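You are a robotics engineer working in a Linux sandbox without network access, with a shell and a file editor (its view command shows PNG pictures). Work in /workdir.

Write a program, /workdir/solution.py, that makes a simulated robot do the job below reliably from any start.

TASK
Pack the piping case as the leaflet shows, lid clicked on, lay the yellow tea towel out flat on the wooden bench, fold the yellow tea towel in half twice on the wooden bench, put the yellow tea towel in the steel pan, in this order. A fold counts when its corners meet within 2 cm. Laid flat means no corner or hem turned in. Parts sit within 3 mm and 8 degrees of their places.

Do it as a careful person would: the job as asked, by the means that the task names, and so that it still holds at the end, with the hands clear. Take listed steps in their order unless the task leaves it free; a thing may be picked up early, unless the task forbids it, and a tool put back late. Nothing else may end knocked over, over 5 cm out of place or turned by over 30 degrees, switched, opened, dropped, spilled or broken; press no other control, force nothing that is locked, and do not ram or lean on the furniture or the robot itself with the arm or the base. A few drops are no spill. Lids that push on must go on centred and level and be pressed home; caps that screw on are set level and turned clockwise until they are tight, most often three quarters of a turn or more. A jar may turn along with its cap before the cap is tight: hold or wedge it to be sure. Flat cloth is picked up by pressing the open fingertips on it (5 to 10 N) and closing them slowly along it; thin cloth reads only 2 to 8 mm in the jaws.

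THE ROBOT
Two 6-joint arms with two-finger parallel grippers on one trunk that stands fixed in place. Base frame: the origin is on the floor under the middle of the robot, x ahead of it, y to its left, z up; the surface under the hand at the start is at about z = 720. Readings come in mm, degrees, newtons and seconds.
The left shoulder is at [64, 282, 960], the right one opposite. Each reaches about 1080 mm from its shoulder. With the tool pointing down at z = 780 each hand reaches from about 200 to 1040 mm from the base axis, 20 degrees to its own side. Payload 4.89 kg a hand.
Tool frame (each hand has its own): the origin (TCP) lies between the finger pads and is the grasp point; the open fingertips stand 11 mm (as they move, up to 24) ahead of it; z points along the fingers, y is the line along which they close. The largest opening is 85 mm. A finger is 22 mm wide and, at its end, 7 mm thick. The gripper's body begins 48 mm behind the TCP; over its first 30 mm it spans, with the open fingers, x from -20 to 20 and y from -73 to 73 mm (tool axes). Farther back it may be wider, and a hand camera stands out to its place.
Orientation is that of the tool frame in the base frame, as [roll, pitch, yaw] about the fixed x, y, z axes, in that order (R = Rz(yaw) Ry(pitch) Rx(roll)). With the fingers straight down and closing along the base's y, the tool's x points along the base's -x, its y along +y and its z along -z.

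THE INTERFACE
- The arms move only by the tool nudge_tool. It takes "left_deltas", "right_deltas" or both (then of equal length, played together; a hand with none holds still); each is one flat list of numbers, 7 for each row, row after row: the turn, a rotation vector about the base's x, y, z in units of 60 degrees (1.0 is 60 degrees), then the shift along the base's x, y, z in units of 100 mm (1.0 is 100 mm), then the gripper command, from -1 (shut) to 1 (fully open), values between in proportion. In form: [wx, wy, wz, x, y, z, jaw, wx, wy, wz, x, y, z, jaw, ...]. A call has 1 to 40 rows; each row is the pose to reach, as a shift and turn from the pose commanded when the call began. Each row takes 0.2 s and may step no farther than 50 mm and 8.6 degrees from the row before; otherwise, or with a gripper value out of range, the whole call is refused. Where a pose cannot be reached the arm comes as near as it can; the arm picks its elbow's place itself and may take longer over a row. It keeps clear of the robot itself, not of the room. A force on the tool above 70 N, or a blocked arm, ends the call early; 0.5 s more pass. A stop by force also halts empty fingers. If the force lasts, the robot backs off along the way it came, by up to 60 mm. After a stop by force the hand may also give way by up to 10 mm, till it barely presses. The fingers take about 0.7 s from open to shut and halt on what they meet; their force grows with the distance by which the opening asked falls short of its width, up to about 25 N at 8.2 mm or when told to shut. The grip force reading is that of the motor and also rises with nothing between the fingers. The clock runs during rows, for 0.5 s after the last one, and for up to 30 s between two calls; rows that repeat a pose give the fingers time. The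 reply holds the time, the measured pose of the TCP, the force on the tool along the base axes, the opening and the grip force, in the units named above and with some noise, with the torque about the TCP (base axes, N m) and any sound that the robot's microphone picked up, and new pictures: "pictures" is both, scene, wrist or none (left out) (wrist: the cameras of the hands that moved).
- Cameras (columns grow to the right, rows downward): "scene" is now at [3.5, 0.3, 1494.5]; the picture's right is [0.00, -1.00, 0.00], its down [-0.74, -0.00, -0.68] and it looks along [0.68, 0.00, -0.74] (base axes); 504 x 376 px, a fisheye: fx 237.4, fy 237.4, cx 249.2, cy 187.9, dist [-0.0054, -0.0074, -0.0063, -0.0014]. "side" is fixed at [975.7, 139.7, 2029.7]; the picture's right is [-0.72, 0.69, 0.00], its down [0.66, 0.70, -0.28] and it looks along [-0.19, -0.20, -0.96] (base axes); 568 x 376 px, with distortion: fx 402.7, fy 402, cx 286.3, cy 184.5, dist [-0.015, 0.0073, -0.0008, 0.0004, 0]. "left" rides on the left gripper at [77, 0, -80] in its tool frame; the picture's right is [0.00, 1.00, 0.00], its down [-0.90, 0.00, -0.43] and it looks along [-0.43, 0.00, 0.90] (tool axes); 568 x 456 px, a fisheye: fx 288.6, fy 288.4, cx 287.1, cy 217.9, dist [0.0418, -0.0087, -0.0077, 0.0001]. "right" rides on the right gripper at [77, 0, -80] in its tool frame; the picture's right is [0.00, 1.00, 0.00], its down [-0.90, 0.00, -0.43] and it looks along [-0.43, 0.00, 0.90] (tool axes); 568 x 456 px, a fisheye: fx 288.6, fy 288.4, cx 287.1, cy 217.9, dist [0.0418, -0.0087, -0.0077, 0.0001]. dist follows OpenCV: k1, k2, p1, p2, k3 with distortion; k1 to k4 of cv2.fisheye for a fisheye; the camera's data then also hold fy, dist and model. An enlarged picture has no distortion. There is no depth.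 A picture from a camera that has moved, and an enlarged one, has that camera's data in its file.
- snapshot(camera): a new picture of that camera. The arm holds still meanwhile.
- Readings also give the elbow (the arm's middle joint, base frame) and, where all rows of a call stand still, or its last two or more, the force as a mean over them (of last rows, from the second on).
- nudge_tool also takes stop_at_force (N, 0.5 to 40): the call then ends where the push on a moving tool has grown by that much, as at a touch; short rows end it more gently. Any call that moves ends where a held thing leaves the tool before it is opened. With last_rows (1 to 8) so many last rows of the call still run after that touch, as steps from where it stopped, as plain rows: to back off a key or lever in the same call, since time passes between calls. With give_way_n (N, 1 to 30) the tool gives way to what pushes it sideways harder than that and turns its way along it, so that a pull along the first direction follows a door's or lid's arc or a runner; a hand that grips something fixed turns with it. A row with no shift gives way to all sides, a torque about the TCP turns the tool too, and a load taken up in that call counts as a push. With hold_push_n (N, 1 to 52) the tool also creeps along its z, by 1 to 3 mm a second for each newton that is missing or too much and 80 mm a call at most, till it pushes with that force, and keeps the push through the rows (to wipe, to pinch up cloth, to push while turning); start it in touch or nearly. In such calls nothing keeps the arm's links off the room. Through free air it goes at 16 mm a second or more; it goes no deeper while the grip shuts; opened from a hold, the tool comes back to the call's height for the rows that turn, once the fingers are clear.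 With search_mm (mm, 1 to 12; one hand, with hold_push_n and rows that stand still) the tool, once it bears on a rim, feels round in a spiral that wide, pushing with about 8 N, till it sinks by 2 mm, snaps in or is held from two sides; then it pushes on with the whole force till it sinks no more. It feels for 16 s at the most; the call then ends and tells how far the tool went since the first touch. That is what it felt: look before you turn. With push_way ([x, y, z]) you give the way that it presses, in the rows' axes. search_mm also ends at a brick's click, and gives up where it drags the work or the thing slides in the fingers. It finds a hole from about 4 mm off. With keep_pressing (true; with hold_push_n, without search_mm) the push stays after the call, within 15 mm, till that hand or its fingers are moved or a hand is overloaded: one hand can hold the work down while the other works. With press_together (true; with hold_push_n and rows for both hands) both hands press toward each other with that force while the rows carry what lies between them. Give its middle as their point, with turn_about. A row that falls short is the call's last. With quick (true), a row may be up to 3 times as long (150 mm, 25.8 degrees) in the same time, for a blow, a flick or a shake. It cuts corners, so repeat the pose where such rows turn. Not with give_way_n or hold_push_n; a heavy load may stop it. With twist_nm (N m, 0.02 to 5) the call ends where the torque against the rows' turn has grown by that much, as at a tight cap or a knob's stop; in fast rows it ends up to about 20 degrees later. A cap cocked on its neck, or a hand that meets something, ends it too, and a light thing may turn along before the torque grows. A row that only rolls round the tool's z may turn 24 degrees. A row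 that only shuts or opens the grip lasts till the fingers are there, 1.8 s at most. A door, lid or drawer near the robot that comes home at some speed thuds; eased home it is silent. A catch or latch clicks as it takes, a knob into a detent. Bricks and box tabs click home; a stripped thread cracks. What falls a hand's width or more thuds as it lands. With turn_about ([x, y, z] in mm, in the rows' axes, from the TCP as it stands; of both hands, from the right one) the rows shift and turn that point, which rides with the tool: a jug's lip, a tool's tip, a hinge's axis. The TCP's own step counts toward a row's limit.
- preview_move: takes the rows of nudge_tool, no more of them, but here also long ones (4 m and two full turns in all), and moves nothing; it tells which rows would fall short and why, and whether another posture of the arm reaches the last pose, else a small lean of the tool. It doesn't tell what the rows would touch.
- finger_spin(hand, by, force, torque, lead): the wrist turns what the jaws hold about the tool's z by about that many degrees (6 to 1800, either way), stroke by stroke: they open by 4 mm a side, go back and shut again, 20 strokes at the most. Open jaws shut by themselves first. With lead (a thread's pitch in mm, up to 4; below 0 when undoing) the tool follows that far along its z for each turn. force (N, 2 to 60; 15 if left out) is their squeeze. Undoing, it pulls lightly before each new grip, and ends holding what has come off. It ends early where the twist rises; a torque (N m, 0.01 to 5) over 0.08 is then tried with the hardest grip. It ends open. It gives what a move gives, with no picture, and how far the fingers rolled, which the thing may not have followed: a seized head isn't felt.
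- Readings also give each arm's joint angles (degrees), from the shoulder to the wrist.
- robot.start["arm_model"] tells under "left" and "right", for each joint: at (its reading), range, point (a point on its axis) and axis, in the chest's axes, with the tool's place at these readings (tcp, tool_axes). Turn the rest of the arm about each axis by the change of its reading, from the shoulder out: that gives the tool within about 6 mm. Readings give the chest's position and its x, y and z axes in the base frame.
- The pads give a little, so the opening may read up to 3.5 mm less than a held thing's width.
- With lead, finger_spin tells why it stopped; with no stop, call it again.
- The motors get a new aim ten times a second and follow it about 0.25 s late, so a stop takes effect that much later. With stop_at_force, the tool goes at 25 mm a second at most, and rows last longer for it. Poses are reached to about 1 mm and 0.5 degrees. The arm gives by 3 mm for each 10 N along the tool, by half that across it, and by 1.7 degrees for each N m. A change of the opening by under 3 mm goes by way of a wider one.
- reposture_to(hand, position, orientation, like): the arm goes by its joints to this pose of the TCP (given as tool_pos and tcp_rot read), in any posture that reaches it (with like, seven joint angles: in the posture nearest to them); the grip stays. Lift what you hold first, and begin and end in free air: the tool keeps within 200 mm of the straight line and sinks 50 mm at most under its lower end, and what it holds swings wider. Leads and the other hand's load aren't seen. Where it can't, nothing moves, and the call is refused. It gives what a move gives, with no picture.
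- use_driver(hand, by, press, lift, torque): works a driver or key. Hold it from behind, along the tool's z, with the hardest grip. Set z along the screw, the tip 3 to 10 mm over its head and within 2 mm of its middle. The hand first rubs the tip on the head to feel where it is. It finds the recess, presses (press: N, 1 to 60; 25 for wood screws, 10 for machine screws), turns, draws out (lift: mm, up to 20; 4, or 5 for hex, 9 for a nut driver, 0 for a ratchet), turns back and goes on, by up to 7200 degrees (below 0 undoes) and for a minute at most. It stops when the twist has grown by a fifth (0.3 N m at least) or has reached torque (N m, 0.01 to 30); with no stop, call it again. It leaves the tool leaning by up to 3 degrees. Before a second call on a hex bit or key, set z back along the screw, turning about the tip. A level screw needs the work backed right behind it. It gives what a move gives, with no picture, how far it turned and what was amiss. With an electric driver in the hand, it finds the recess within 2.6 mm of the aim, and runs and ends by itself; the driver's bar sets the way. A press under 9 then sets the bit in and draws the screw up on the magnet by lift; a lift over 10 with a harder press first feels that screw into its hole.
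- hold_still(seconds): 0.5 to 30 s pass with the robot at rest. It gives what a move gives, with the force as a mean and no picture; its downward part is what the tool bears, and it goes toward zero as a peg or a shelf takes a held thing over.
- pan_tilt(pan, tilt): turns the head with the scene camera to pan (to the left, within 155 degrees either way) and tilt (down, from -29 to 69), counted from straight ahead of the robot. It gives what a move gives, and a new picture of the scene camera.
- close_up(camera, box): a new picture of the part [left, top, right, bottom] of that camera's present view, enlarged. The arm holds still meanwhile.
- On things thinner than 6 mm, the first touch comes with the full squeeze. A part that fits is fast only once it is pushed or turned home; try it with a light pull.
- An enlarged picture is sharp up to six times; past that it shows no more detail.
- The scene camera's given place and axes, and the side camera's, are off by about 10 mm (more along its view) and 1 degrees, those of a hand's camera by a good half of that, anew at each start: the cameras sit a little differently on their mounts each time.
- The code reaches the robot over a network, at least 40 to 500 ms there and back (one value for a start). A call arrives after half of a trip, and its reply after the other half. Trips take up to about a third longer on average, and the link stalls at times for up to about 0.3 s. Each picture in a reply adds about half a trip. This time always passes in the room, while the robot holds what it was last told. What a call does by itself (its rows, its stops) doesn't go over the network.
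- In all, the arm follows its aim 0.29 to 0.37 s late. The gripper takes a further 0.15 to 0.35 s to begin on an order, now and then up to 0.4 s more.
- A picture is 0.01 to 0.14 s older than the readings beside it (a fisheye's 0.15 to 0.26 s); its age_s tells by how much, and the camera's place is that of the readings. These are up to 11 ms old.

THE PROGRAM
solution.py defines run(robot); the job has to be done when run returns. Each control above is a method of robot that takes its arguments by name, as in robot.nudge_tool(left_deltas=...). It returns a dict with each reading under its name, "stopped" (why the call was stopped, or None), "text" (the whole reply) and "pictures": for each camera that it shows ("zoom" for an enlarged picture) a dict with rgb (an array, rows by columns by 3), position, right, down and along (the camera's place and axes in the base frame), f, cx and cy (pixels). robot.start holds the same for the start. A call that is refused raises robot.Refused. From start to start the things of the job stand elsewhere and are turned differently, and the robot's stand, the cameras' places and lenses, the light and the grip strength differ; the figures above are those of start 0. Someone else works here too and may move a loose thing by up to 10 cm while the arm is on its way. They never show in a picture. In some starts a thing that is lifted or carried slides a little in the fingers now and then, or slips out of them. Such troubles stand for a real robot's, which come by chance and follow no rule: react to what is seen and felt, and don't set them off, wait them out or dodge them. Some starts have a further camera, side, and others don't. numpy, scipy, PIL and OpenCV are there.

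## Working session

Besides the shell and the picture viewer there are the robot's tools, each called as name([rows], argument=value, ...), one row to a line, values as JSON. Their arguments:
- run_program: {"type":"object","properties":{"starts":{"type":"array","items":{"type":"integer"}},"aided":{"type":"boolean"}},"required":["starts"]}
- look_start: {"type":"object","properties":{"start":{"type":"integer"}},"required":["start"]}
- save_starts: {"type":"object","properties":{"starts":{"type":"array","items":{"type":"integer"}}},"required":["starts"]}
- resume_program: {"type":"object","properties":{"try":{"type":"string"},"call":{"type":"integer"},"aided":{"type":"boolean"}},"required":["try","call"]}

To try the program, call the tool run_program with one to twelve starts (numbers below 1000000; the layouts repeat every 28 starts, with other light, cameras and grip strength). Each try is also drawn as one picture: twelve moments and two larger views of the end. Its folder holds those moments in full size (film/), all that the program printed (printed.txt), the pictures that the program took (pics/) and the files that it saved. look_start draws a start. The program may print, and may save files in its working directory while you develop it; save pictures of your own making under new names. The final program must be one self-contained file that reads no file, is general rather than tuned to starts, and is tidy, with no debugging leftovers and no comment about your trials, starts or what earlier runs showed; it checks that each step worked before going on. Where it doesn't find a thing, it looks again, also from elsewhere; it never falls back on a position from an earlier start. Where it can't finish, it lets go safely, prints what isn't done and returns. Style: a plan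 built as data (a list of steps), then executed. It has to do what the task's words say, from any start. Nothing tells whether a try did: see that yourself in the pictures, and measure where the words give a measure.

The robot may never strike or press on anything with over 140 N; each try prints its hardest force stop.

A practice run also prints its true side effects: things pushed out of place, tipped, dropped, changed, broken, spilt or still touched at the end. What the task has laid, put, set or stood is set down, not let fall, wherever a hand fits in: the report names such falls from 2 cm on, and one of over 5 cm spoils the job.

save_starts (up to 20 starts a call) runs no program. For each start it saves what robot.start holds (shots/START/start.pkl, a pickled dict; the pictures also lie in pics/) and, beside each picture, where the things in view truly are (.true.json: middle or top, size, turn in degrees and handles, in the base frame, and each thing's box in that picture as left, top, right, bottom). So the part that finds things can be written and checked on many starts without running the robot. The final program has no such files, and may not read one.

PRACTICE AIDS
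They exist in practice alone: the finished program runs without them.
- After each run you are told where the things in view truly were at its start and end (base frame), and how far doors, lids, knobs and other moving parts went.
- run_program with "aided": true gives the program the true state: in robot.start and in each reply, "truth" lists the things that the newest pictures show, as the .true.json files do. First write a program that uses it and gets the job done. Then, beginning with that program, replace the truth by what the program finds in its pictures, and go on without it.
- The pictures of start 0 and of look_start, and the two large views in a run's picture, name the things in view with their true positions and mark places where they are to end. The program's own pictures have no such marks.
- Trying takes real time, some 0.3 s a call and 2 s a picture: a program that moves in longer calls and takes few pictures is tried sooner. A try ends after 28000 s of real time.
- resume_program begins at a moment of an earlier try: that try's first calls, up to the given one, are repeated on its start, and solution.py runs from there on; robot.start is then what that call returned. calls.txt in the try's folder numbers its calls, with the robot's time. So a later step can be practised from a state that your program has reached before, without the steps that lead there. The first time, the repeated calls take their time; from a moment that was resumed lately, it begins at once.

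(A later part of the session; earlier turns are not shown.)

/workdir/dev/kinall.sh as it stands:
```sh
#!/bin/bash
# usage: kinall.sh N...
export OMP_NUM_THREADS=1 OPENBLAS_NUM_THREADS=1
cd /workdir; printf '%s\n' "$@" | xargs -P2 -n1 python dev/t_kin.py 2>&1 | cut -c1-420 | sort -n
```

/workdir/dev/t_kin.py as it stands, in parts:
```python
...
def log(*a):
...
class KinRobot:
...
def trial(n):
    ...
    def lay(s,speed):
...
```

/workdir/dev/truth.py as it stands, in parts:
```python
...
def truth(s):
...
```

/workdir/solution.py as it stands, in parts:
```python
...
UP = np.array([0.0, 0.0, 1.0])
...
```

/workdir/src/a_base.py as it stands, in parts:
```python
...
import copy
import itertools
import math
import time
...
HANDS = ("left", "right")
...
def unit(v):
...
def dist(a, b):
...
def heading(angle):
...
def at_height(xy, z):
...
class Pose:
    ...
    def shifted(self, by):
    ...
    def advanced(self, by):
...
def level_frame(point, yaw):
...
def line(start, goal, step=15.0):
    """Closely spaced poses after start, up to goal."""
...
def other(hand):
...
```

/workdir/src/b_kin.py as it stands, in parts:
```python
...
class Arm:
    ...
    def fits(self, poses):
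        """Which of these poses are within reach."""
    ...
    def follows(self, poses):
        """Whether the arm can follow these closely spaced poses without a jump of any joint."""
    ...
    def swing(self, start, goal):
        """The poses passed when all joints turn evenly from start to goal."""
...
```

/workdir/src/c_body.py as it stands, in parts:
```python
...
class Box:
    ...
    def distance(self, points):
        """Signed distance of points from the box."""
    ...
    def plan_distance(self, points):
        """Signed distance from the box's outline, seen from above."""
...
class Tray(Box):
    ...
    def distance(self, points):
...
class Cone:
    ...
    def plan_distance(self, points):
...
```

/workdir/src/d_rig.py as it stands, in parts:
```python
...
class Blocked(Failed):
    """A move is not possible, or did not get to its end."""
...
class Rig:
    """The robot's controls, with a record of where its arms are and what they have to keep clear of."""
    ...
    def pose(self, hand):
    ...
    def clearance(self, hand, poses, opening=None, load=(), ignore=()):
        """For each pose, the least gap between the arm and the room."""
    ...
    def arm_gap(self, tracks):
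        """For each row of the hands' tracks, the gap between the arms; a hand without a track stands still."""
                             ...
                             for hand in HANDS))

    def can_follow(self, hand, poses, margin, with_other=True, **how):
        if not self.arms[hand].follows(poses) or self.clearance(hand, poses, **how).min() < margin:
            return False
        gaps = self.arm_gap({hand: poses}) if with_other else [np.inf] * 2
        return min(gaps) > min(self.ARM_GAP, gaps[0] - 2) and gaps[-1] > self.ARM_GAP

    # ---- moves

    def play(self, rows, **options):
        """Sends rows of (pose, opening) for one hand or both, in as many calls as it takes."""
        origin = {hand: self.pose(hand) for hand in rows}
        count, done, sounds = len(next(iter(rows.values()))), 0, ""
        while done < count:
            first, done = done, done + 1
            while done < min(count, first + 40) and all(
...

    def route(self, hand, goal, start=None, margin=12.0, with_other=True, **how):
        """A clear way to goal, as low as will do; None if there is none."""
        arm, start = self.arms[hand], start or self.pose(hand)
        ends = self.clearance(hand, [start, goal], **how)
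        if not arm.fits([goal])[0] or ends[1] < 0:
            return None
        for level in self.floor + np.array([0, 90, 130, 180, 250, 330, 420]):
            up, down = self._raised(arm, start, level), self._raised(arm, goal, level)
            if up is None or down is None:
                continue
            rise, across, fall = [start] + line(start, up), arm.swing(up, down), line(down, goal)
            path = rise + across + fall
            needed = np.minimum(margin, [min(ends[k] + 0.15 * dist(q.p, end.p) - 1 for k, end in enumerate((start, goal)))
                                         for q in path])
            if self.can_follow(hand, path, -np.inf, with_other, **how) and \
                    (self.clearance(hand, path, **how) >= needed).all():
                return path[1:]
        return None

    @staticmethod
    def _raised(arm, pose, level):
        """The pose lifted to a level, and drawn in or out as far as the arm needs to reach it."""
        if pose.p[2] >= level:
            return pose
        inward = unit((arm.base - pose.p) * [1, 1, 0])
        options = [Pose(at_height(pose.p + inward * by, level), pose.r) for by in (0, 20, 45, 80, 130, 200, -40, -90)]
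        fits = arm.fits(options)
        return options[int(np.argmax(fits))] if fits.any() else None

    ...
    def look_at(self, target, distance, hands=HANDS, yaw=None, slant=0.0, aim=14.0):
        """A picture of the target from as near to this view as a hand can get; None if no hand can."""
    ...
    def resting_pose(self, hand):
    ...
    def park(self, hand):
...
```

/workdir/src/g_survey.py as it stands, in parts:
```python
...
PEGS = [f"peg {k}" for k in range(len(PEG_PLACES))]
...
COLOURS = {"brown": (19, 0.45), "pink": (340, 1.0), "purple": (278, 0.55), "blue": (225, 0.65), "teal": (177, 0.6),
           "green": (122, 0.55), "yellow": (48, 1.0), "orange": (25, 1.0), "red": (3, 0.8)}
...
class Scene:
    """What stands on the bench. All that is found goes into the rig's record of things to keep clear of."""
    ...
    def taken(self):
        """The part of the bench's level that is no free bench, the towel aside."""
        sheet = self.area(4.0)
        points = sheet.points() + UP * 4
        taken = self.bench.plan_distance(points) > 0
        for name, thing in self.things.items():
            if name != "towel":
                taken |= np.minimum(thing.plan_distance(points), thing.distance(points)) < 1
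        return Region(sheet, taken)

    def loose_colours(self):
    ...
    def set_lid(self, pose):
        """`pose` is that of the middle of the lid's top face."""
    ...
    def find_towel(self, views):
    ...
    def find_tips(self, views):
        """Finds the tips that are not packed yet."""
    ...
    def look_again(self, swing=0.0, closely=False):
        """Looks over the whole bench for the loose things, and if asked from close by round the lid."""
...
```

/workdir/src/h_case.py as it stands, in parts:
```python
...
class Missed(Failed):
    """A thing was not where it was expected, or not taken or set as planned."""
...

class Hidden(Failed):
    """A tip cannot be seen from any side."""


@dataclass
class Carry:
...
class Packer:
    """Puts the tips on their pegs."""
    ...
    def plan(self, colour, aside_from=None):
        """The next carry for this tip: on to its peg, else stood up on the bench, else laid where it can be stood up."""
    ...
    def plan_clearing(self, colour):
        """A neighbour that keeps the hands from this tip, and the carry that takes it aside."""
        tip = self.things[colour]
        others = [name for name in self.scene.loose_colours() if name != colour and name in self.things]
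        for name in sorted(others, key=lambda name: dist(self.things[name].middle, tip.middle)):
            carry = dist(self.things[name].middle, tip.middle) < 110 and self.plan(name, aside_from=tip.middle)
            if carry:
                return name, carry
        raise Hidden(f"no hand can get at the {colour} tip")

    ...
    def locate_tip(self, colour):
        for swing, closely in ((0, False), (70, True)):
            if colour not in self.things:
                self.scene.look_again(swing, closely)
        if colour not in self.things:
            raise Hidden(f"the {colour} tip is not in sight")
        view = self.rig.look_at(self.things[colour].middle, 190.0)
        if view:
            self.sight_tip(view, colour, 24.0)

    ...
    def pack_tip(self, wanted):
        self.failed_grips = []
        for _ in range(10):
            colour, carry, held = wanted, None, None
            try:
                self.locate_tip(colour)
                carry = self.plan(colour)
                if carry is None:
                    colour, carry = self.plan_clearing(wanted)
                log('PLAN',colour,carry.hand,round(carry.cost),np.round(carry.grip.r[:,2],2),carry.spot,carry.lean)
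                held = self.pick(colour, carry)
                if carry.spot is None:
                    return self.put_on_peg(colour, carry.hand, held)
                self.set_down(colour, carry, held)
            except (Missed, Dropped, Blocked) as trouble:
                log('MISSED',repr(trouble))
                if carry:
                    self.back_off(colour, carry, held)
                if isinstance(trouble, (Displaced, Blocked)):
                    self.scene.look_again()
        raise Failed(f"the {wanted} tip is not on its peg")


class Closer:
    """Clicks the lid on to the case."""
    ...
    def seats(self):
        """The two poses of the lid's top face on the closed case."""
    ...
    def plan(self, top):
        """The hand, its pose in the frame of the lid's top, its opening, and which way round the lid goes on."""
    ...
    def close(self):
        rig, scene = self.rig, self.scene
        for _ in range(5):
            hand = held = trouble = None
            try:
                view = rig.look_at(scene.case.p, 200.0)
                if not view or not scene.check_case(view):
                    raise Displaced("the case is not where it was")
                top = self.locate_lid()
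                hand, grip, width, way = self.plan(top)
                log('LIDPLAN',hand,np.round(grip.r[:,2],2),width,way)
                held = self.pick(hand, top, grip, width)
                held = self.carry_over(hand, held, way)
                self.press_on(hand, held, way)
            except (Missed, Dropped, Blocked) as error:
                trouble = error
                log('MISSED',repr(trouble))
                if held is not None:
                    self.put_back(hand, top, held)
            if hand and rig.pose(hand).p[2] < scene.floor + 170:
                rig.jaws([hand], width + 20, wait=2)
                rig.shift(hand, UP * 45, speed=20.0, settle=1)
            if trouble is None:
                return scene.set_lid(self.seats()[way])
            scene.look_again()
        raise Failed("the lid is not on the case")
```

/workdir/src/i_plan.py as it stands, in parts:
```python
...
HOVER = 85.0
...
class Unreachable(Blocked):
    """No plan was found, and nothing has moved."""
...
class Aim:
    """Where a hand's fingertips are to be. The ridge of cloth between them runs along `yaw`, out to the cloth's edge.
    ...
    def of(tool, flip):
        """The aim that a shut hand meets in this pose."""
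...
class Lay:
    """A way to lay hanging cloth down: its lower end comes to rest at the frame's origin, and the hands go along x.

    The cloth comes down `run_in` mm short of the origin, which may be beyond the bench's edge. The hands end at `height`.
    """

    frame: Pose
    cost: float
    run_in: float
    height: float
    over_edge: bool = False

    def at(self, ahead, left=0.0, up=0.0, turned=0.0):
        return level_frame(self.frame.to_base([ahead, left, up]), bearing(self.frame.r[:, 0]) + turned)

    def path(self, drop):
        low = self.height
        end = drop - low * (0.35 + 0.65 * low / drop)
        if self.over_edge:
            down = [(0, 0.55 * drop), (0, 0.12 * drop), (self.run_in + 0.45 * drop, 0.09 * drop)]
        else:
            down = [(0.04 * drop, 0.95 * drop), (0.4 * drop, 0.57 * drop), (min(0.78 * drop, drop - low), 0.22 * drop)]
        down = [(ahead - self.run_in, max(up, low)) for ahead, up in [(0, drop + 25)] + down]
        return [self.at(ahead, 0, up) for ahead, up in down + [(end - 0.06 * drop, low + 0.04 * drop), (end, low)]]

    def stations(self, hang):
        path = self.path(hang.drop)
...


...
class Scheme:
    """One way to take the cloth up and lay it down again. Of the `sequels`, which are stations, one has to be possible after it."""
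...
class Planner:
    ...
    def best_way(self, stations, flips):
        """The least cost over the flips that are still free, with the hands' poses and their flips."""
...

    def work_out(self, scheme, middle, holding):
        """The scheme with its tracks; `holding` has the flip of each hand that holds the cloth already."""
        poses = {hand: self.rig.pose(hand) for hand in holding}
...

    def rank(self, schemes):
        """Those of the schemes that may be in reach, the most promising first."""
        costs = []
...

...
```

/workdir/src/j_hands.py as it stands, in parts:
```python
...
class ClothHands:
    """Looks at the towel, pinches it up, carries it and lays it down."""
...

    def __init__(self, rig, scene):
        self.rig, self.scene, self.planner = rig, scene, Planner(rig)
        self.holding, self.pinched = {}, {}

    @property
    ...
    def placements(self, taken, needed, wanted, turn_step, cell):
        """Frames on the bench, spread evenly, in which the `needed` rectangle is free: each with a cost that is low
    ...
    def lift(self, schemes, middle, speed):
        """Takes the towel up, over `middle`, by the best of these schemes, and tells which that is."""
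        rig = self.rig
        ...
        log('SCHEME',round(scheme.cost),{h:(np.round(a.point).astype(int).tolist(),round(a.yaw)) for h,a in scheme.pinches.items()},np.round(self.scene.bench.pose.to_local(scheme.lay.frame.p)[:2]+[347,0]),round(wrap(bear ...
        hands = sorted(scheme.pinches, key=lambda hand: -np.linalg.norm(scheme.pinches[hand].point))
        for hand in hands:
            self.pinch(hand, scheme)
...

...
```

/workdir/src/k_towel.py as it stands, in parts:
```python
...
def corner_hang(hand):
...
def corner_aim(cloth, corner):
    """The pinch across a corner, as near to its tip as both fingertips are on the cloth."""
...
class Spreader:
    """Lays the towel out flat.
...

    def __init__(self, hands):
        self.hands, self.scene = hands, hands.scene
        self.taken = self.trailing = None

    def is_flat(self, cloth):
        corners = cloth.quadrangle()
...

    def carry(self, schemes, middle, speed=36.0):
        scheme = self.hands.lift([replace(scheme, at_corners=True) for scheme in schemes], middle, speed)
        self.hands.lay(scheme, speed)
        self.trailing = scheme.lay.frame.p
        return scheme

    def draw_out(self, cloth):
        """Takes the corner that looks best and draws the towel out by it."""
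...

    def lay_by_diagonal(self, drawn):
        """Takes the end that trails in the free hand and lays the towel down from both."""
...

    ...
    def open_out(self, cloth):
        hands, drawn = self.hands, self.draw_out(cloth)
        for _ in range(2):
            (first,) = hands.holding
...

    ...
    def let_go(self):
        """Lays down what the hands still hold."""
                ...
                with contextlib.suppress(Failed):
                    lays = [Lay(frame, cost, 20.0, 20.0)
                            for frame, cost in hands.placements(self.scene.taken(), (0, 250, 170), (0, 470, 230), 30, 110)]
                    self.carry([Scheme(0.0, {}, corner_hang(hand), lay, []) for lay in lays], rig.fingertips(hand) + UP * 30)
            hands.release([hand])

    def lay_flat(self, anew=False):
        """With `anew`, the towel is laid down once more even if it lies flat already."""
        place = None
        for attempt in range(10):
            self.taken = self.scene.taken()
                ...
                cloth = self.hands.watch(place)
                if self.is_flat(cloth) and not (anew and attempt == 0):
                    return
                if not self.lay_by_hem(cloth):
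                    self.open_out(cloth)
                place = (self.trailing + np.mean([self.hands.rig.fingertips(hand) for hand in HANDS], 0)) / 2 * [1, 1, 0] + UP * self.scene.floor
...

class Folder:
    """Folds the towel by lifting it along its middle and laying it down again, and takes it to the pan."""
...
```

```bash
cd /workdir && cat > /tmp/dbg1.py <<'E'
import sys; sys.argv=['x']
exec(open('/workdir/dev/t_kin.py').read())
otravel=Rig.travel
def travel(s,hand,goal,speed=45.0,opening=None,settle=0,**how):
    try: return otravel(s,hand,goal,speed,opening,settle,**how)
    except Blocked:
        print('blocked',hand,np.round(goal.p),np.round(goal.r[:,2],2),np.round(goal.r[:,0],2),'other',np.round(s.pose(other(hand)).p),np.round(s.pose(other(hand)).r[:,0],2),'from',np.round(s.pose(hand).p))
        arm=s.arms[hand]; start=s.pose(hand)
        for level in s.floor + np.array([0,180, 250, 330, 420]):
            up, down = s._raised(arm, start, level), s._raised(arm, goal, level)
            if up is None or down is None: print(level,'none'); continue
            path=[start] + line(start, up)+ arm.swing(up, down)+ line(down, goal)
            print(level,arm.follows(path),np.round(s.arm_gap({hand:path}))[::3],round(s.clearance(hand,path).min()))
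        print(np.round(s.arm_gap({hand:[goal.shifted(-UP*z) for z in (0,30,60,85)]})))
        raise
Rig.travel=travel
for n in (1,10): print(trial(n))
E
OMP_NUM_THREADS=1 python /tmp/dbg1.py 2>&1 | cut -c1-250; for n in 4 7 21 22 27; do echo ---- $n; head -24 /tmp/kin$n.txt | grep -v "^HEMS\|^CORN\|^ENDS\|^NEXT"| cut -c1-230; done
```

```text
blocked right [630. -67. 829.] [ 0.3  0.  -0.9] [-0.9 -0.  -0.3] other [790. -67. 741.] [1. 0. 0.] from [ 390. -590. 1130.]
720.0 True [350. 357. 360. 362. 314. 230. 141.  56.  15.  23.] 25
900.0 True [350. 356. 360. 362. 322. 241. 154.  65.   4.   2.  15.] 25
970.0 True [350. 356. 359. 362. 331. 255. 172.  88.  11.  14.   7.   4.  23.] 25
1050.0 True [350. 355. 359. 362. 344. 274. 200. 123.  62.  44.  19.  15.   4.   8.] 25
1140.0 True [350. 355. 359. 362. 365. 303. 237. 176. 137. 121.  81.  45.  19.  15.   4.   8.] 25
[23. 38. 36. 35.]
1 Blocked('the right hand has no clear way') in fold_twice cpu19 move213 gap55 clear17 costs ['42', '7', '92', '32', '30', '94'] []
blocked right [582. -85. 829.] [ 0.3 -0.  -0.9] [-0.9  0.  -0.3] other [740. -85. 741.] [ 1. -0.  0.] from [ 390. -590. 1130.]
720.0 True [327. 335. 342. 346. 297. 221. 141.  64.  18.  22.] 25
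900.0 True [327. 334. 342. 347. 294. 217. 135.  53.   1.   2.  14.] 25
970.0 True [327. 334. 342. 348. 302. 230. 153.  76.   7.  12.   7.   4.  22.] 25
1050.0 True [327. 334. 341. 348. 316. 250. 181. 111.  58.  43.  17.  13.   4.   7.] 25
1140.0 True [327. 333. 341. 348. 337. 279. 219. 166. 134. 121.  80.  44.  17.  13.   4.   7.] 25
[22. 38. 36. 35.]
10 Blocked('the right hand has no clear way') in fold_twice cpu20 move213 gap64 clear8 costs ['42', '7', '92', '32', '30', '94', '46', '40', '30', '138', '28', '95'] []
---- 4
== lay_flat
FLAT? [164. 168. 215. 219.] [28.3 22.4 22.  25.7] 28.3 0.277 67 1.0
  plan 40 40 [34, 34, 36, 37]
SCHEME 34 {'right': ([834, -165, 721], 25)} [118.  56.] -90  130.0 {'r': [0, 0, 0, 0, 0, 0, 0, 0, 0, 0, 0, 0, 0, 0]}
  plan 532 269 [87, 71, 61, 70]
SCHEME 61 {'left': ([641, -170, 721], 90)} [  22. -248.] 0 edge 45.0 {'r': [0, 0, 0, 0, 0, 0, 0, 0, 0, 0, 0], 'l': [0, 0, 0, 0, 12, 12, 12, 12, 12, 12, 12]}
  span 428 expected 429
  plan 352 114 [82, 115, 136, 103]
SCHEME 82 {'right': ([581, -374, 721], 172)} [ 38. -24.] 0 edge 22.0 {'l': [12, 12, 24, 24, 24, 24, 24, 24, 24, 24, 24], 'r': [0, 0, 0, 0, 0, 0, 0, 0, 0, 0, 0]}
  span 249 expected 251
FLAT? [308. 308. 352. 352.] [ 3.4  4.2 -0.6  3.4] 4.2 0.882 10 1.0
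  plan 23 23 [158, 164, 188, 173]
SCHEME 158 {'left': ([587, -87, 721], 135), 'right': ([587, -341, 721], -135)} [430. -16.] -180  7.0 {'l': [0, 0, 12, 36, 60, 60, 48, 24, 12, 0, 0], 'r': [0, 0, 0, 12, 36, 36, 24, 12, 0, 0, 0]}
  span 249 expected 251
FLAT? [308. 308. 404. 404.] [ 3.4 -0.6  3.4  4.2] 4.2 1.012 17 1.0
== fold_once
  plan 390 129 [46, 48, 58, 52]
SCHEME 46 {'left': ([752, -74, 721], -270), 'right': ([752, -338, 721], -90)} [262.  -8.] -180  6.0 {'l': [0, 0, 0, 12, 12, 0, 0, 0, 0, 0], 'r': [0, 0, 0, 0, 0, 0, 0, 0, 0, 0]}
FOLD? [202. 202. 312. 312.] [-0.6  3.4  3.4  4.2]
---- 7
== lay_flat
FLAT? [166. 169. 187. 189.] [27.3 24.9 11.2 25.2] 27.3 0.248 58 1.0
  plan 40 40 [58, 76, 87, 88]
SCHEME 58 {'left': ([694, 23, 721], 90)} [382.  56.] 180  130.0 {'l': [0, 0, 0, 0, 0, 12, 12, 24, 24, 12, 0, 0, 0, 0]}
  plan 560 468 []
TROUBLE Unreachable('the hands have no way to take the towel')
  plan 95 74 [67, 69, 59, 79]
SCHEME 59 {} [430. 432.] 0  20.0 {'l': [0, 0, 0, 0, 0, 0, 0, 0, 0, 0, 0, 0, 0, 0, 0, 0]}
FLAT? [133. 183. 327. 329.] [33.5 36.1  3.2  3.2] 85.0 0.404 -77 0.797
  plan 40 40 [56, 75, 81, 113]
SCHEME 56 {'left': ([563, 412, 721], -135)} [382.  56.] 180  130.0 {'l': [0, 0, 0, 0, 12, 24, 24, 12, 0, 0, 0, 0]}
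  plan 560 468 []
TROUBLE Unreachable('the hands have no way to take the towel')
  plan 95 74 [67, 69, 59, 79]
SCHEME 59 {} [430. 432.] 0  20.0 {'l': [0, 0, 0, 0, 0, 0, 0, 0, 0, 0, 0, 0, 0, 0, 0, 0]}
FLAT? [133. 183. 327. 329.] [33.5 36.1  3.2  3.2] 85.0 0.404 -77 0.797
---- 21
== lay_flat
FLAT? [166. 171. 201. 205.] [28.3 25.  16.2 29.2] 29.2 0.264 65 1.0
  plan 32 20 [26, 49, 73, 59]
SCHEME 26 {'left': ([656, 466, 721], 71)} [ 125. -128.] 90  130.0 {'l': [0, 0, 0, 0, 0, 12, 12, 0, 0, 0, 0, 0]}
  plan 656 296 [81, 62, 94, 73]
SCHEME 62 {'right': ([657, 260, 721], -45)} [ 38. -16.] 0 edge 115.0 {'l': [0, 0, 0, 0, 0, 0, 12, 12, 0, 0, 0], 'r': [0, 0, 12, 12, 12, 12, 12, 12, 12, 24, 24]}
  span 427 expected 429
  plan 472 91 [301, 326, 286, 301]
SCHEME 286 {'left': ([613, 231, 721], -127)} [229. -64.] 165  22.0 {'r': [24, 24, 36, 48, 48, 48, 48, 24, 12, 0, 0], 'l': [40, 24, 12, 0, 0, 0, 0, 0, 0, 12, 12]}
TROUBLE Blocked('the left hand has no clear way')
  plan 118 30 [104, 108, 91, 125]
SCHEME 91 {} [118.  -8.] -90  20.0 {'r': [24, 24, 24, 24, 24, 36, 36, 36, 24, 12, 12, 12]}
FLAT? [134. 183. 332. 339.] [ 3.5  2.8 38.5 33.3] 38.5 0.413 -4 1.0
  plan 32 32 [26, 111, 49, 73]
SCHEME 26 {'left': ([618, 288, 721], 135)} [ 125. -128.] 90  130.0 {'l': [0, 0, 0, 0, 12, 12, 0, 0, 0, 0, 0]}
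  plan 656 296 [81, 62, 94, 73]
SCHEME 62 {'right': ([657, 260, 721], -45)} [ 38. -16.] 0 edge 115.0 {'l': [0, 0, 0, 0, 0, 0, 12, 12, 0, 0, 0], 'r': [0, 0, 12, 12, 12, 12, 12, 12, 12, 24, 24]}
---- 22
== lay_flat
FLAT? [169. 170. 195. 196.] [29.4 23.4 15.3 22.9] 29.4 0.256 54 1.0
  plan 12 8 []
TROUBLE Unreachable('no corner of the towel is within reach')
FLAT? [169. 170. 195. 196.] [29.4 23.4 15.3 22.9] 29.4 0.256 54 1.0
  plan 12 8 []
TROUBLE Unreachable('no corner of the towel is within reach')
FLAT? [169. 170. 195. 196.] [29.4 23.4 15.3 22.9] 29.4 0.256 54 1.0
  plan 12 8 []
TROUBLE Unreachable('no corner of the towel is within reach')
FLAT? [169. 170. 195. 196.] [29.4 23.4 15.3 22.9] 29.4 0.256 54 1.0
  plan 12 8 []
TROUBLE Unreachable('no corner of the towel is within reach')
FLAT? [169. 170. 195. 196.] [29.4 23.4 15.3 22.9] 29.4 0.256 54 1.0
---- 27
== lay_flat
FLAT? [168. 168. 188. 188.] [27.2 23.1 10.7 22.6] 27.2 0.249 117 1.0
  plan 40 40 [69, 24, 61, 34]
SCHEME 24 {'right': ([573, -343, 721], 40)} [222.  80.] -90  130.0 {'r': [0, 0, 0, 0, 0, 0, 0, 0, 0, 0, 0, 0, 0, 0]}
  plan 744 367 [158, 165, 127, 164]
SCHEME 127 {'left': ([495, -346, 721], 90)} [ 38. -40.] 0 edge 115.0 {'r': [0, 0, 0, 12, 24, 24, 24, 24, 12, 12, 12], 'l': [20, 24, 24, 36, 36, 24, 12, 12, 12, 12, 12]}
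  span 426 expected 429
  plan 340 104 [165, 303, 235]
SCHEME 165 {'right': ([347, -366, 721], 172)} [414.  32.] -180  22.0 {'l': [12, 12, 12, 12, 24, 36, 36, 24, 12, 12, 24, 24], 'r': [10, 12, 0, 0, 0, 0, 0, 0, 0, 0, 12, 12]}
  span 250 expected 251
FLAT? [308. 308. 352. 352.] [3.4 3.4 4.2 3.4] 4.2 0.882 32 1.0
  plan 113 61 [119, 142, 206, 232]
SCHEME 119 {'left': ([661, -231, 721], 45), 'right': ([661, -485, 721], -45)} [22. 24.] 0 edge 7.0 {'l': [0, 0, 0, 12, 12, 24, 36, 48, 24, 12, 0], 'r': [0, 0, 0, 12, 36, 36, 36, 36, 12, 0, 0]}
  span 249 expected 251
FLAT? [308. 308. 406. 406.] [-0.6  4.2 -0.6  4.2] 4.2 1.017 21 1.0
== fold_once
  plan 610 305 [73, 164, 204, 193]
SCHEME 73 {'left': ([497, -234, 721], 90), 'right': ([497, -498, 721], -90)} [214.  40.] 0  6.0 {'l': [0, 0, 0, 0, 0, 0, 0, 0, 0, 0], 'r': [0, 0, 0, 0, 0, 0, 0, 0, 0, 0]}
FOLD? [204. 204. 308. 308.] [ 3.4  4.2 -0.6  3.4]
```

```bash
cd /workdir && grep -n "with_other\|can_follow" src/*.py | grep -v "^src/d_rig" ; python - <<'E'
p='src/d_rig.py'; s=open(p).read()
old=s[s.index("    def can_follow("):s.index("    # ---- moves")]
s=s.replace(old,"")
old=s[s.index("    def route("):s.index("    @staticmethod\n    def _raised")]
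new='''    def route(self, hand, goal, start=None, beside=None, margin=12.0, **how):
        """A clear way to goal, as low and direct as will do, with the other hand at `beside`; None if there is none."""
        arm, start, beside = self.arms[hand], start or self.pose(hand), beside or self.pose(other(hand))
        ends = self.clearance(hand, [start, goal], **how)
        if not arm.fits([goal])[0] or ends[1] < 0 or self.arm_gap({hand: [goal], other(hand): [beside]})[0] < self.ARM_GAP:
            return None
        detours = [(0, 0), (90, 0), (60, 120), (200, 60)]
        for (apart, aside), level in itertools.product(detours, self.floor + np.array([0, 90, 130, 180, 250, 330, 420])):
            vias = []
            for end in (start, goal):
                away = (end.advanced(-150).p - beside.advanced(-150).p) * [1, 1, 0]
                detour = (unit(away) * apart + [0, aside * arm.mirror[1], 0]) * (np.linalg.norm(away) < 450)
                vias.append(self._raised(arm, end.shifted(detour), level))
            if None in vias:
                continue
            path = [start] + line(start, vias[0]) + arm.swing(*vias) + line(vias[1], goal)
            needed = np.minimum(margin, [min(ends[k] + 0.15 * dist(q.p, end.p) - 1 for k, end in enumerate((start, goal)))
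                                         for q in path])
            if arm.follows(path) and (self.clearance(hand, path, **how) >= needed).all():
                gaps = self.arm_gap({hand: path, other(hand): [beside]})
                if gaps.min() > min(self.ARM_GAP, gaps[0] - 2):
                    return path[1:]
        return None

'''
s=s.replace(old,new); 
s=s.replace("            if None in vias:\n","            if not all(vias):\n")
open(p,'w').write(s)

p='src/i_plan.py'; s=open(p).read()
old=s[s.index("    def work_out("):s.index("    def rank(")]
new='''    def pinching_order(self, pinches, tracks):
        """An order, the far pinch first if that will do, in which the hands can get to their pinches; None if there is none."""
        rig = self.rig
        for order in itertools.permutations(sorted(pinches, key=lambda hand: -np.linalg.norm(pinches[hand].point))):
            if len(tracks) < 2 or not order or rig.route(order[-1], tracks[order[-1]][0].shifted(UP * HOVER), rig.resting_pose(order[-1]),
                                                         tracks[other(order[-1])][0], opening=pinches[order[-1]].opening):
                return order
        return None

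    def work_out(self, scheme, middle, holding):
        """The scheme with its tracks; `holding` has the flip of each hand that holds the cloth already."""
        poses = {hand: self.rig.pose(hand) for hand in holding}
        start = {**{hand: Aim.of(poses[hand], flip) for hand, flip in holding.items()}, **scheme.pinches}
        after = min([self.best_way([sequel], {})[0] for sequel in scheme.sequels], default=0.0)
        laying = scheme.lay.stations(scheme.hang)
        lifting = [{**poses, **scheme.pinches}] + scheme.hang.lifting(start, middle, scheme.lay.path(scheme.hang.drop)[0])
        cost, tracks, flips = self.best_way(lifting + laying, holding) if np.isfinite(after) else (np.inf, None, None)
        order = tracks and self.pinching_order(scheme.pinches, tracks)
        if order is None:
            return None
        return replace(scheme, cost=scheme.cost + scheme.lay.cost + cost + after, flips=flips,
                       pinches={hand: scheme.pinches[hand] for hand in order},
                       lifting={hand: track[:len(lifting)] for hand, track in tracks.items()},
                       laying={hand: track[len(lifting):] for hand, track in tracks.items()})

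'''
s=s.replace(old,new)
s=s.replace('''    The cloth comes down `run_in` mm short of the origin, which may be beyond the bench's edge. The hands end at `height`.
''','''    The cloth comes down `run_in` mm short of the origin, which may be beyond the bench's edge. The hands end at `height`.
    So much of it as is `heaped` is let straight down first.
''')
s=s.replace("    over_edge: bool = False\n","    over_edge: bool = False\n    heaped: float = 0.0\n")
s=s.replace("""        low = self.height
        end = drop""","""        low, top, drop = self.height, drop + 25, drop - self.heaped
        end = drop""")
s=s.replace("in [(0, drop + 25)] + down]","in [(0, top)] + down]")
open(p,'w').write(s)

p='src/j_hands.py'; s=open(p).read()
s=s.replace("""        hands = sorted(scheme.pinches, key=lambda hand: -np.linalg.norm(scheme.pinches[hand].point))
""","""        hands = list(scheme.pinches)
""")
open(p,'w').write(s)

p='src/g_survey.py'; s=open(p).read()
s=s.replace("""                taken |= np.minimum(thing.plan_distance(points), thing.distance(points)) < 1
""","""                taken |= np.minimum(thing.plan_distance(points), thing.distance(points)) < (45 if name in self.loose_colours() else 1)
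""")
open(p,'w').write(s)

p='src/k_towel.py'; s=open(p).read()
old=s[s.index("    def draw_out("):s.index("    def lay_by_diagonal(")]
new='''    def lift_by_corner(self, cloth, schemes, height):
        """Lifts the towel by the corner that looks best; `schemes` holds those of each hand."""
        corners = sorted(cloth.corners(), key=lambda corner: 10 * min(corner.flaw, 4) - 0.12 * dist(corner.point, cloth.middle))
        log('CORNERS',[(np.round(c.point[:2]).astype(int).tolist(),round(c.yaw),round(c.flaw,1)) for c in corners])
        schemes = {hand: self.hands.planner.rank(schemes(hand))[:20] for hand in HANDS}
        for corner in corners:
            with contextlib.suppress(Unreachable):
                return self.hands.lift([replace(scheme, pinches={hand: corner_aim(cloth, corner)}, at_corners=True) for hand in HANDS
                                        for scheme in schemes[hand]], at_height(cloth.middle, self.scene.floor + height), self.SPEED)
        raise Unreachable("no corner of the towel is within reach")

'''
s=s.replace(old,new)
s=s.replace("""    def carry(self, schemes, middle, speed=36.0):
        scheme = self.hands.lift([replace(scheme, at_corners=True) for scheme in schemes], middle, speed)
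        self.hands.lay(scheme, speed)
""","""    def carry(self, schemes, middle):
        scheme = self.hands.lift([replace(scheme, at_corners=True) for scheme in schemes], middle, self.SPEED)
        self.hands.lay(scheme, self.SPEED)
""")
s=s.replace("""    def __init__(self, hands):
        self.hands, self.scene = hands, hands.scene
        self.taken""","""    SPEED = 36.0

    def __init__(self, hands):
        self.hands, self.scene = hands, hands.scene
        self.taken""")
s=s.replace("""        hands, drawn = self.hands, self.draw_out(cloth)
""","""        hands, drawn = self.hands, self.lift_by_corner(cloth, self.drawing_schemes, 300.0)
        hands.lay(drawn, self.SPEED)
""")
s=s.replace("""                    lays = [Lay(frame, cost, 20.0, 20.0)
                            for frame, cost in hands.placements(self.scene.taken(), (0, 250, 170), (0, 470, 230), 30, 110)]
""","""                    lays = [Lay(frame, cost, 0.0, 20.0, heaped=230.0)
                            for frame, cost in hands.placements(self.scene.taken(), (-70, 200, 150), (-110, 260, 240), 30, 110)]
""")
s=s.replace("""    def lay_flat(self, anew=False):""","""    def uncover(self):
        \"\"\"Lifts the towel, looks for tips where it lay, and lays it down clear of all tips.\"\"\"
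        scene, cloth = self.scene, self.hands.watch()
        places = [level_frame(cloth.middle + heading(yaw) * 230 + UP * 60, yaw) for yaw in range(0, 360, 30)]
        lays = [Lay(frame, 0.0, 0.0, 300.0, heaped=100.0) for frame in places if scene.bench.plan_distance(frame.p) < -40
                and min(scene.things[name].plan_distance(frame.p) for name in ("leaflet", "lid")) > 110]
        try:
            (hand,) = self.lift_by_corner(cloth, lambda hand: [Scheme(0.0, {}, corner_hang(hand), lay, []) for lay in lays], 520.0).pinches
            view = self.hands.rig.look_at(cloth.middle, 380.0, [other(hand)])
            if view:
                known = dict(scene.things)
                scene.find_towel([view])
                scene.find_tips([view])
                scene.things.update(known)
        finally:
            self.let_go()

    def lay_flat(self, anew=False):""")
open(p,'w').write(s)
E
cat > src/z_plan.py <<'E'
# ---------------------------------------------------------------- the plan

@dataclass
class Step:
    """One step of the job. If it fails, the plan goes on from the step named `again_from`, or ends if there is none."""

    name: str
    action: object
    again_from: str = None


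def build_plan(rig, scene, spreader):
    packer, folder = Packer(rig, scene, spreader.uncover), Folder(spreader.hands)
    lay_flat = "lay the towel out flat"
    return [
        Step("find the things of the job", scene.survey),
        *(Step(f"put the {colour} tip on its peg", functools.partial(packer.pack_tip, colour)) for colour in COLOURS),
        Step("click the lid on", Closer(rig, scene).close),
        Step(lay_flat, spreader.lay_flat),
        Step("fold the towel in half", folder.fold_once, again_from=lay_flat),
        Step("fold the towel in half again", folder.fold_twice, again_from=lay_flat),
        Step("put the towel in the pan", folder.put_in_pan, again_from=lay_flat),
    ]


def execute(plan, let_go, restarts=4):
    """Runs the steps in their order; returns those that are not done."""
    names, index = [step.name for step in plan], 0
    while index < len(plan):
        step = plan[index]
        log('=====',step.name)
        try:
            step.action()
            index += 1
        except Failed as trouble:
            print(f"Could not {step.name}: {trouble}.")
            log('FAILED',repr(trouble))
            with contextlib.suppress(Failed):
                let_go()
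            if step.again_from is None or restarts == 0:
                break
            index, restarts = names.index(step.again_from), restarts - 1
    return names[index:]


def run(robot):
    rig = Rig(robot)
    scene = Scene(rig)
    spreader = Spreader(ClothHands(rig, scene))
    left_undone = execute(build_plan(rig, scene, spreader), spreader.let_go)
    for hand in HANDS * 2:
        with contextlib.suppress(Failed):
            rig.park(hand)
    print("Not done: " + "; ".join(left_undone) + "." if left_undone else "The job is done.")
E
python - <<'E'
p='/workdir/src/a_base.py'; s=open(p).read(); s=s.replace("import itertools\n","import functools\nimport itertools\n"); open(p,'w').write(s)
p='/workdir/src/h_case.py'; s=open(p).read()
s=s.replace("""    def __init__(self, rig, scene):
        self.rig, self.scene, self.things = rig, scene, scene.things
        self.failed_grips = []
""","""    def __init__(self, rig, scene, uncover):
        self.rig, self.scene, self.things, self.uncover = rig, scene, scene.things, uncover
        self.failed_grips = []
""")
s=s.replace("""        raise Hidden(f"no hand can get at the {colour} tip")""","""        raise Blocked(f"no hand can get at the {colour} tip")""")
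s=s.replace('''class Hidden(Failed):
    """A tip cannot be seen from any side."""


''','')
s=s.replace("""        for swing, closely in ((0, False), (70, True)):
            if colour not in self.things:
                self.scene.look_again(swing, closely)
        if colour not in self.things:
            raise Hidden(f"the {colour} tip is not in sight")
""","""        for search in (self.scene.look_again, functools.partial(self.scene.look_again, 70, closely=True), self.uncover):
            if colour not in self.things:
                search()
        if colour not in self.things:
            raise Missed(f"the {colour} tip is not in sight")
""")
s=s.replace("""                if carry is None:
                    colour, carry = self.plan_clearing(wanted)
""","""                if carry is None:
                    colour, carry = self.plan_clearing(wanted)
""")
open(p,'w').write(s)
p='/workdir/src/k_towel.py'; s=open(p).read()
s=s.replace("""    def lay_flat(self, anew=False):
        \"\"\"With `anew`, the towel is laid down once more even if it lies flat already.\"\"\"
        place = None
""","""    def lay_flat(self):
        \"\"\"If an earlier call has ended with the towel flat, it is laid down anew even if it still is.\"\"\"
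        place, anew = None, self.was_flat
""")
s=s.replace("""                if self.is_flat(cloth) and not (anew and attempt == 0):
                    return
""","""                if self.is_flat(cloth) and not (anew and attempt == 0):
                    self.was_flat = True
                    return
""")
s=s.replace("        self.taken = self.trailing = None\n","        self.taken = self.trailing = None\n        self.was_flat = False\n")
open(p,'w').write(s)
p='/workdir/src/h_case.py'; s=open(p).read()
s=s.replace("""                return scene.set_lid(self.seats()[way])
""","""                for name in (*PEGS, *COLOURS):
                    del self.things[name]
                return scene.set_lid(self.seats()[way])
""")
open(p,'w').write(s)
E
cat > exp/full.py <<'E'
def tlog(robot,what):
    t=robot.truth.get('yellow tea towel')
    if t:
        C=np.array(t['own_corners']); D=cdist(C,C)
        log('TRUTH',what,'open',t['lies_open'],'top',t['top_z'],'corners',C.astype(int).tolist(),'d01,32,03,12,02,13',np.round([D[0,1],D[3,2],D[0,3],D[1,2],D[0,2],D[1,3]]).astype(int).tolist())
_run=run
def run(robot):
    import traceback
    robot=Rec(robot); ow=ClothHands.watch
    def watch(self,place=None):
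        robot.tag='watch'; c=ow(self,place); tlog(robot,'watch'); robot.tag=''; return c
    ClothHands.watch=watch
    try: _run(robot)
    except Exception: log(traceback.format_exc()); print('CRASH')
E
cat >> dev/t_kin.py <<'E'
E
dev/kinall.sh 1 5 10 21; python dev/build.py rec full
```

```text
1 OK cpu22 move286 gap23 clear17 costs ['42', '7', '92', '32', '30', '94', '9'] []
5 OK cpu24 move292 gap22 clear25 costs ['45', '28', '33', '129', '30', '97', '9'] []
10 OK cpu22 move284 gap22 clear8 costs ['46', '40', '30', '138', '28', '95', '8'] []
21 OK cpu23 move288 gap11 clear17 costs ['26', '62', '286', '175', '96', '91', '53'] []
2762 lines
```

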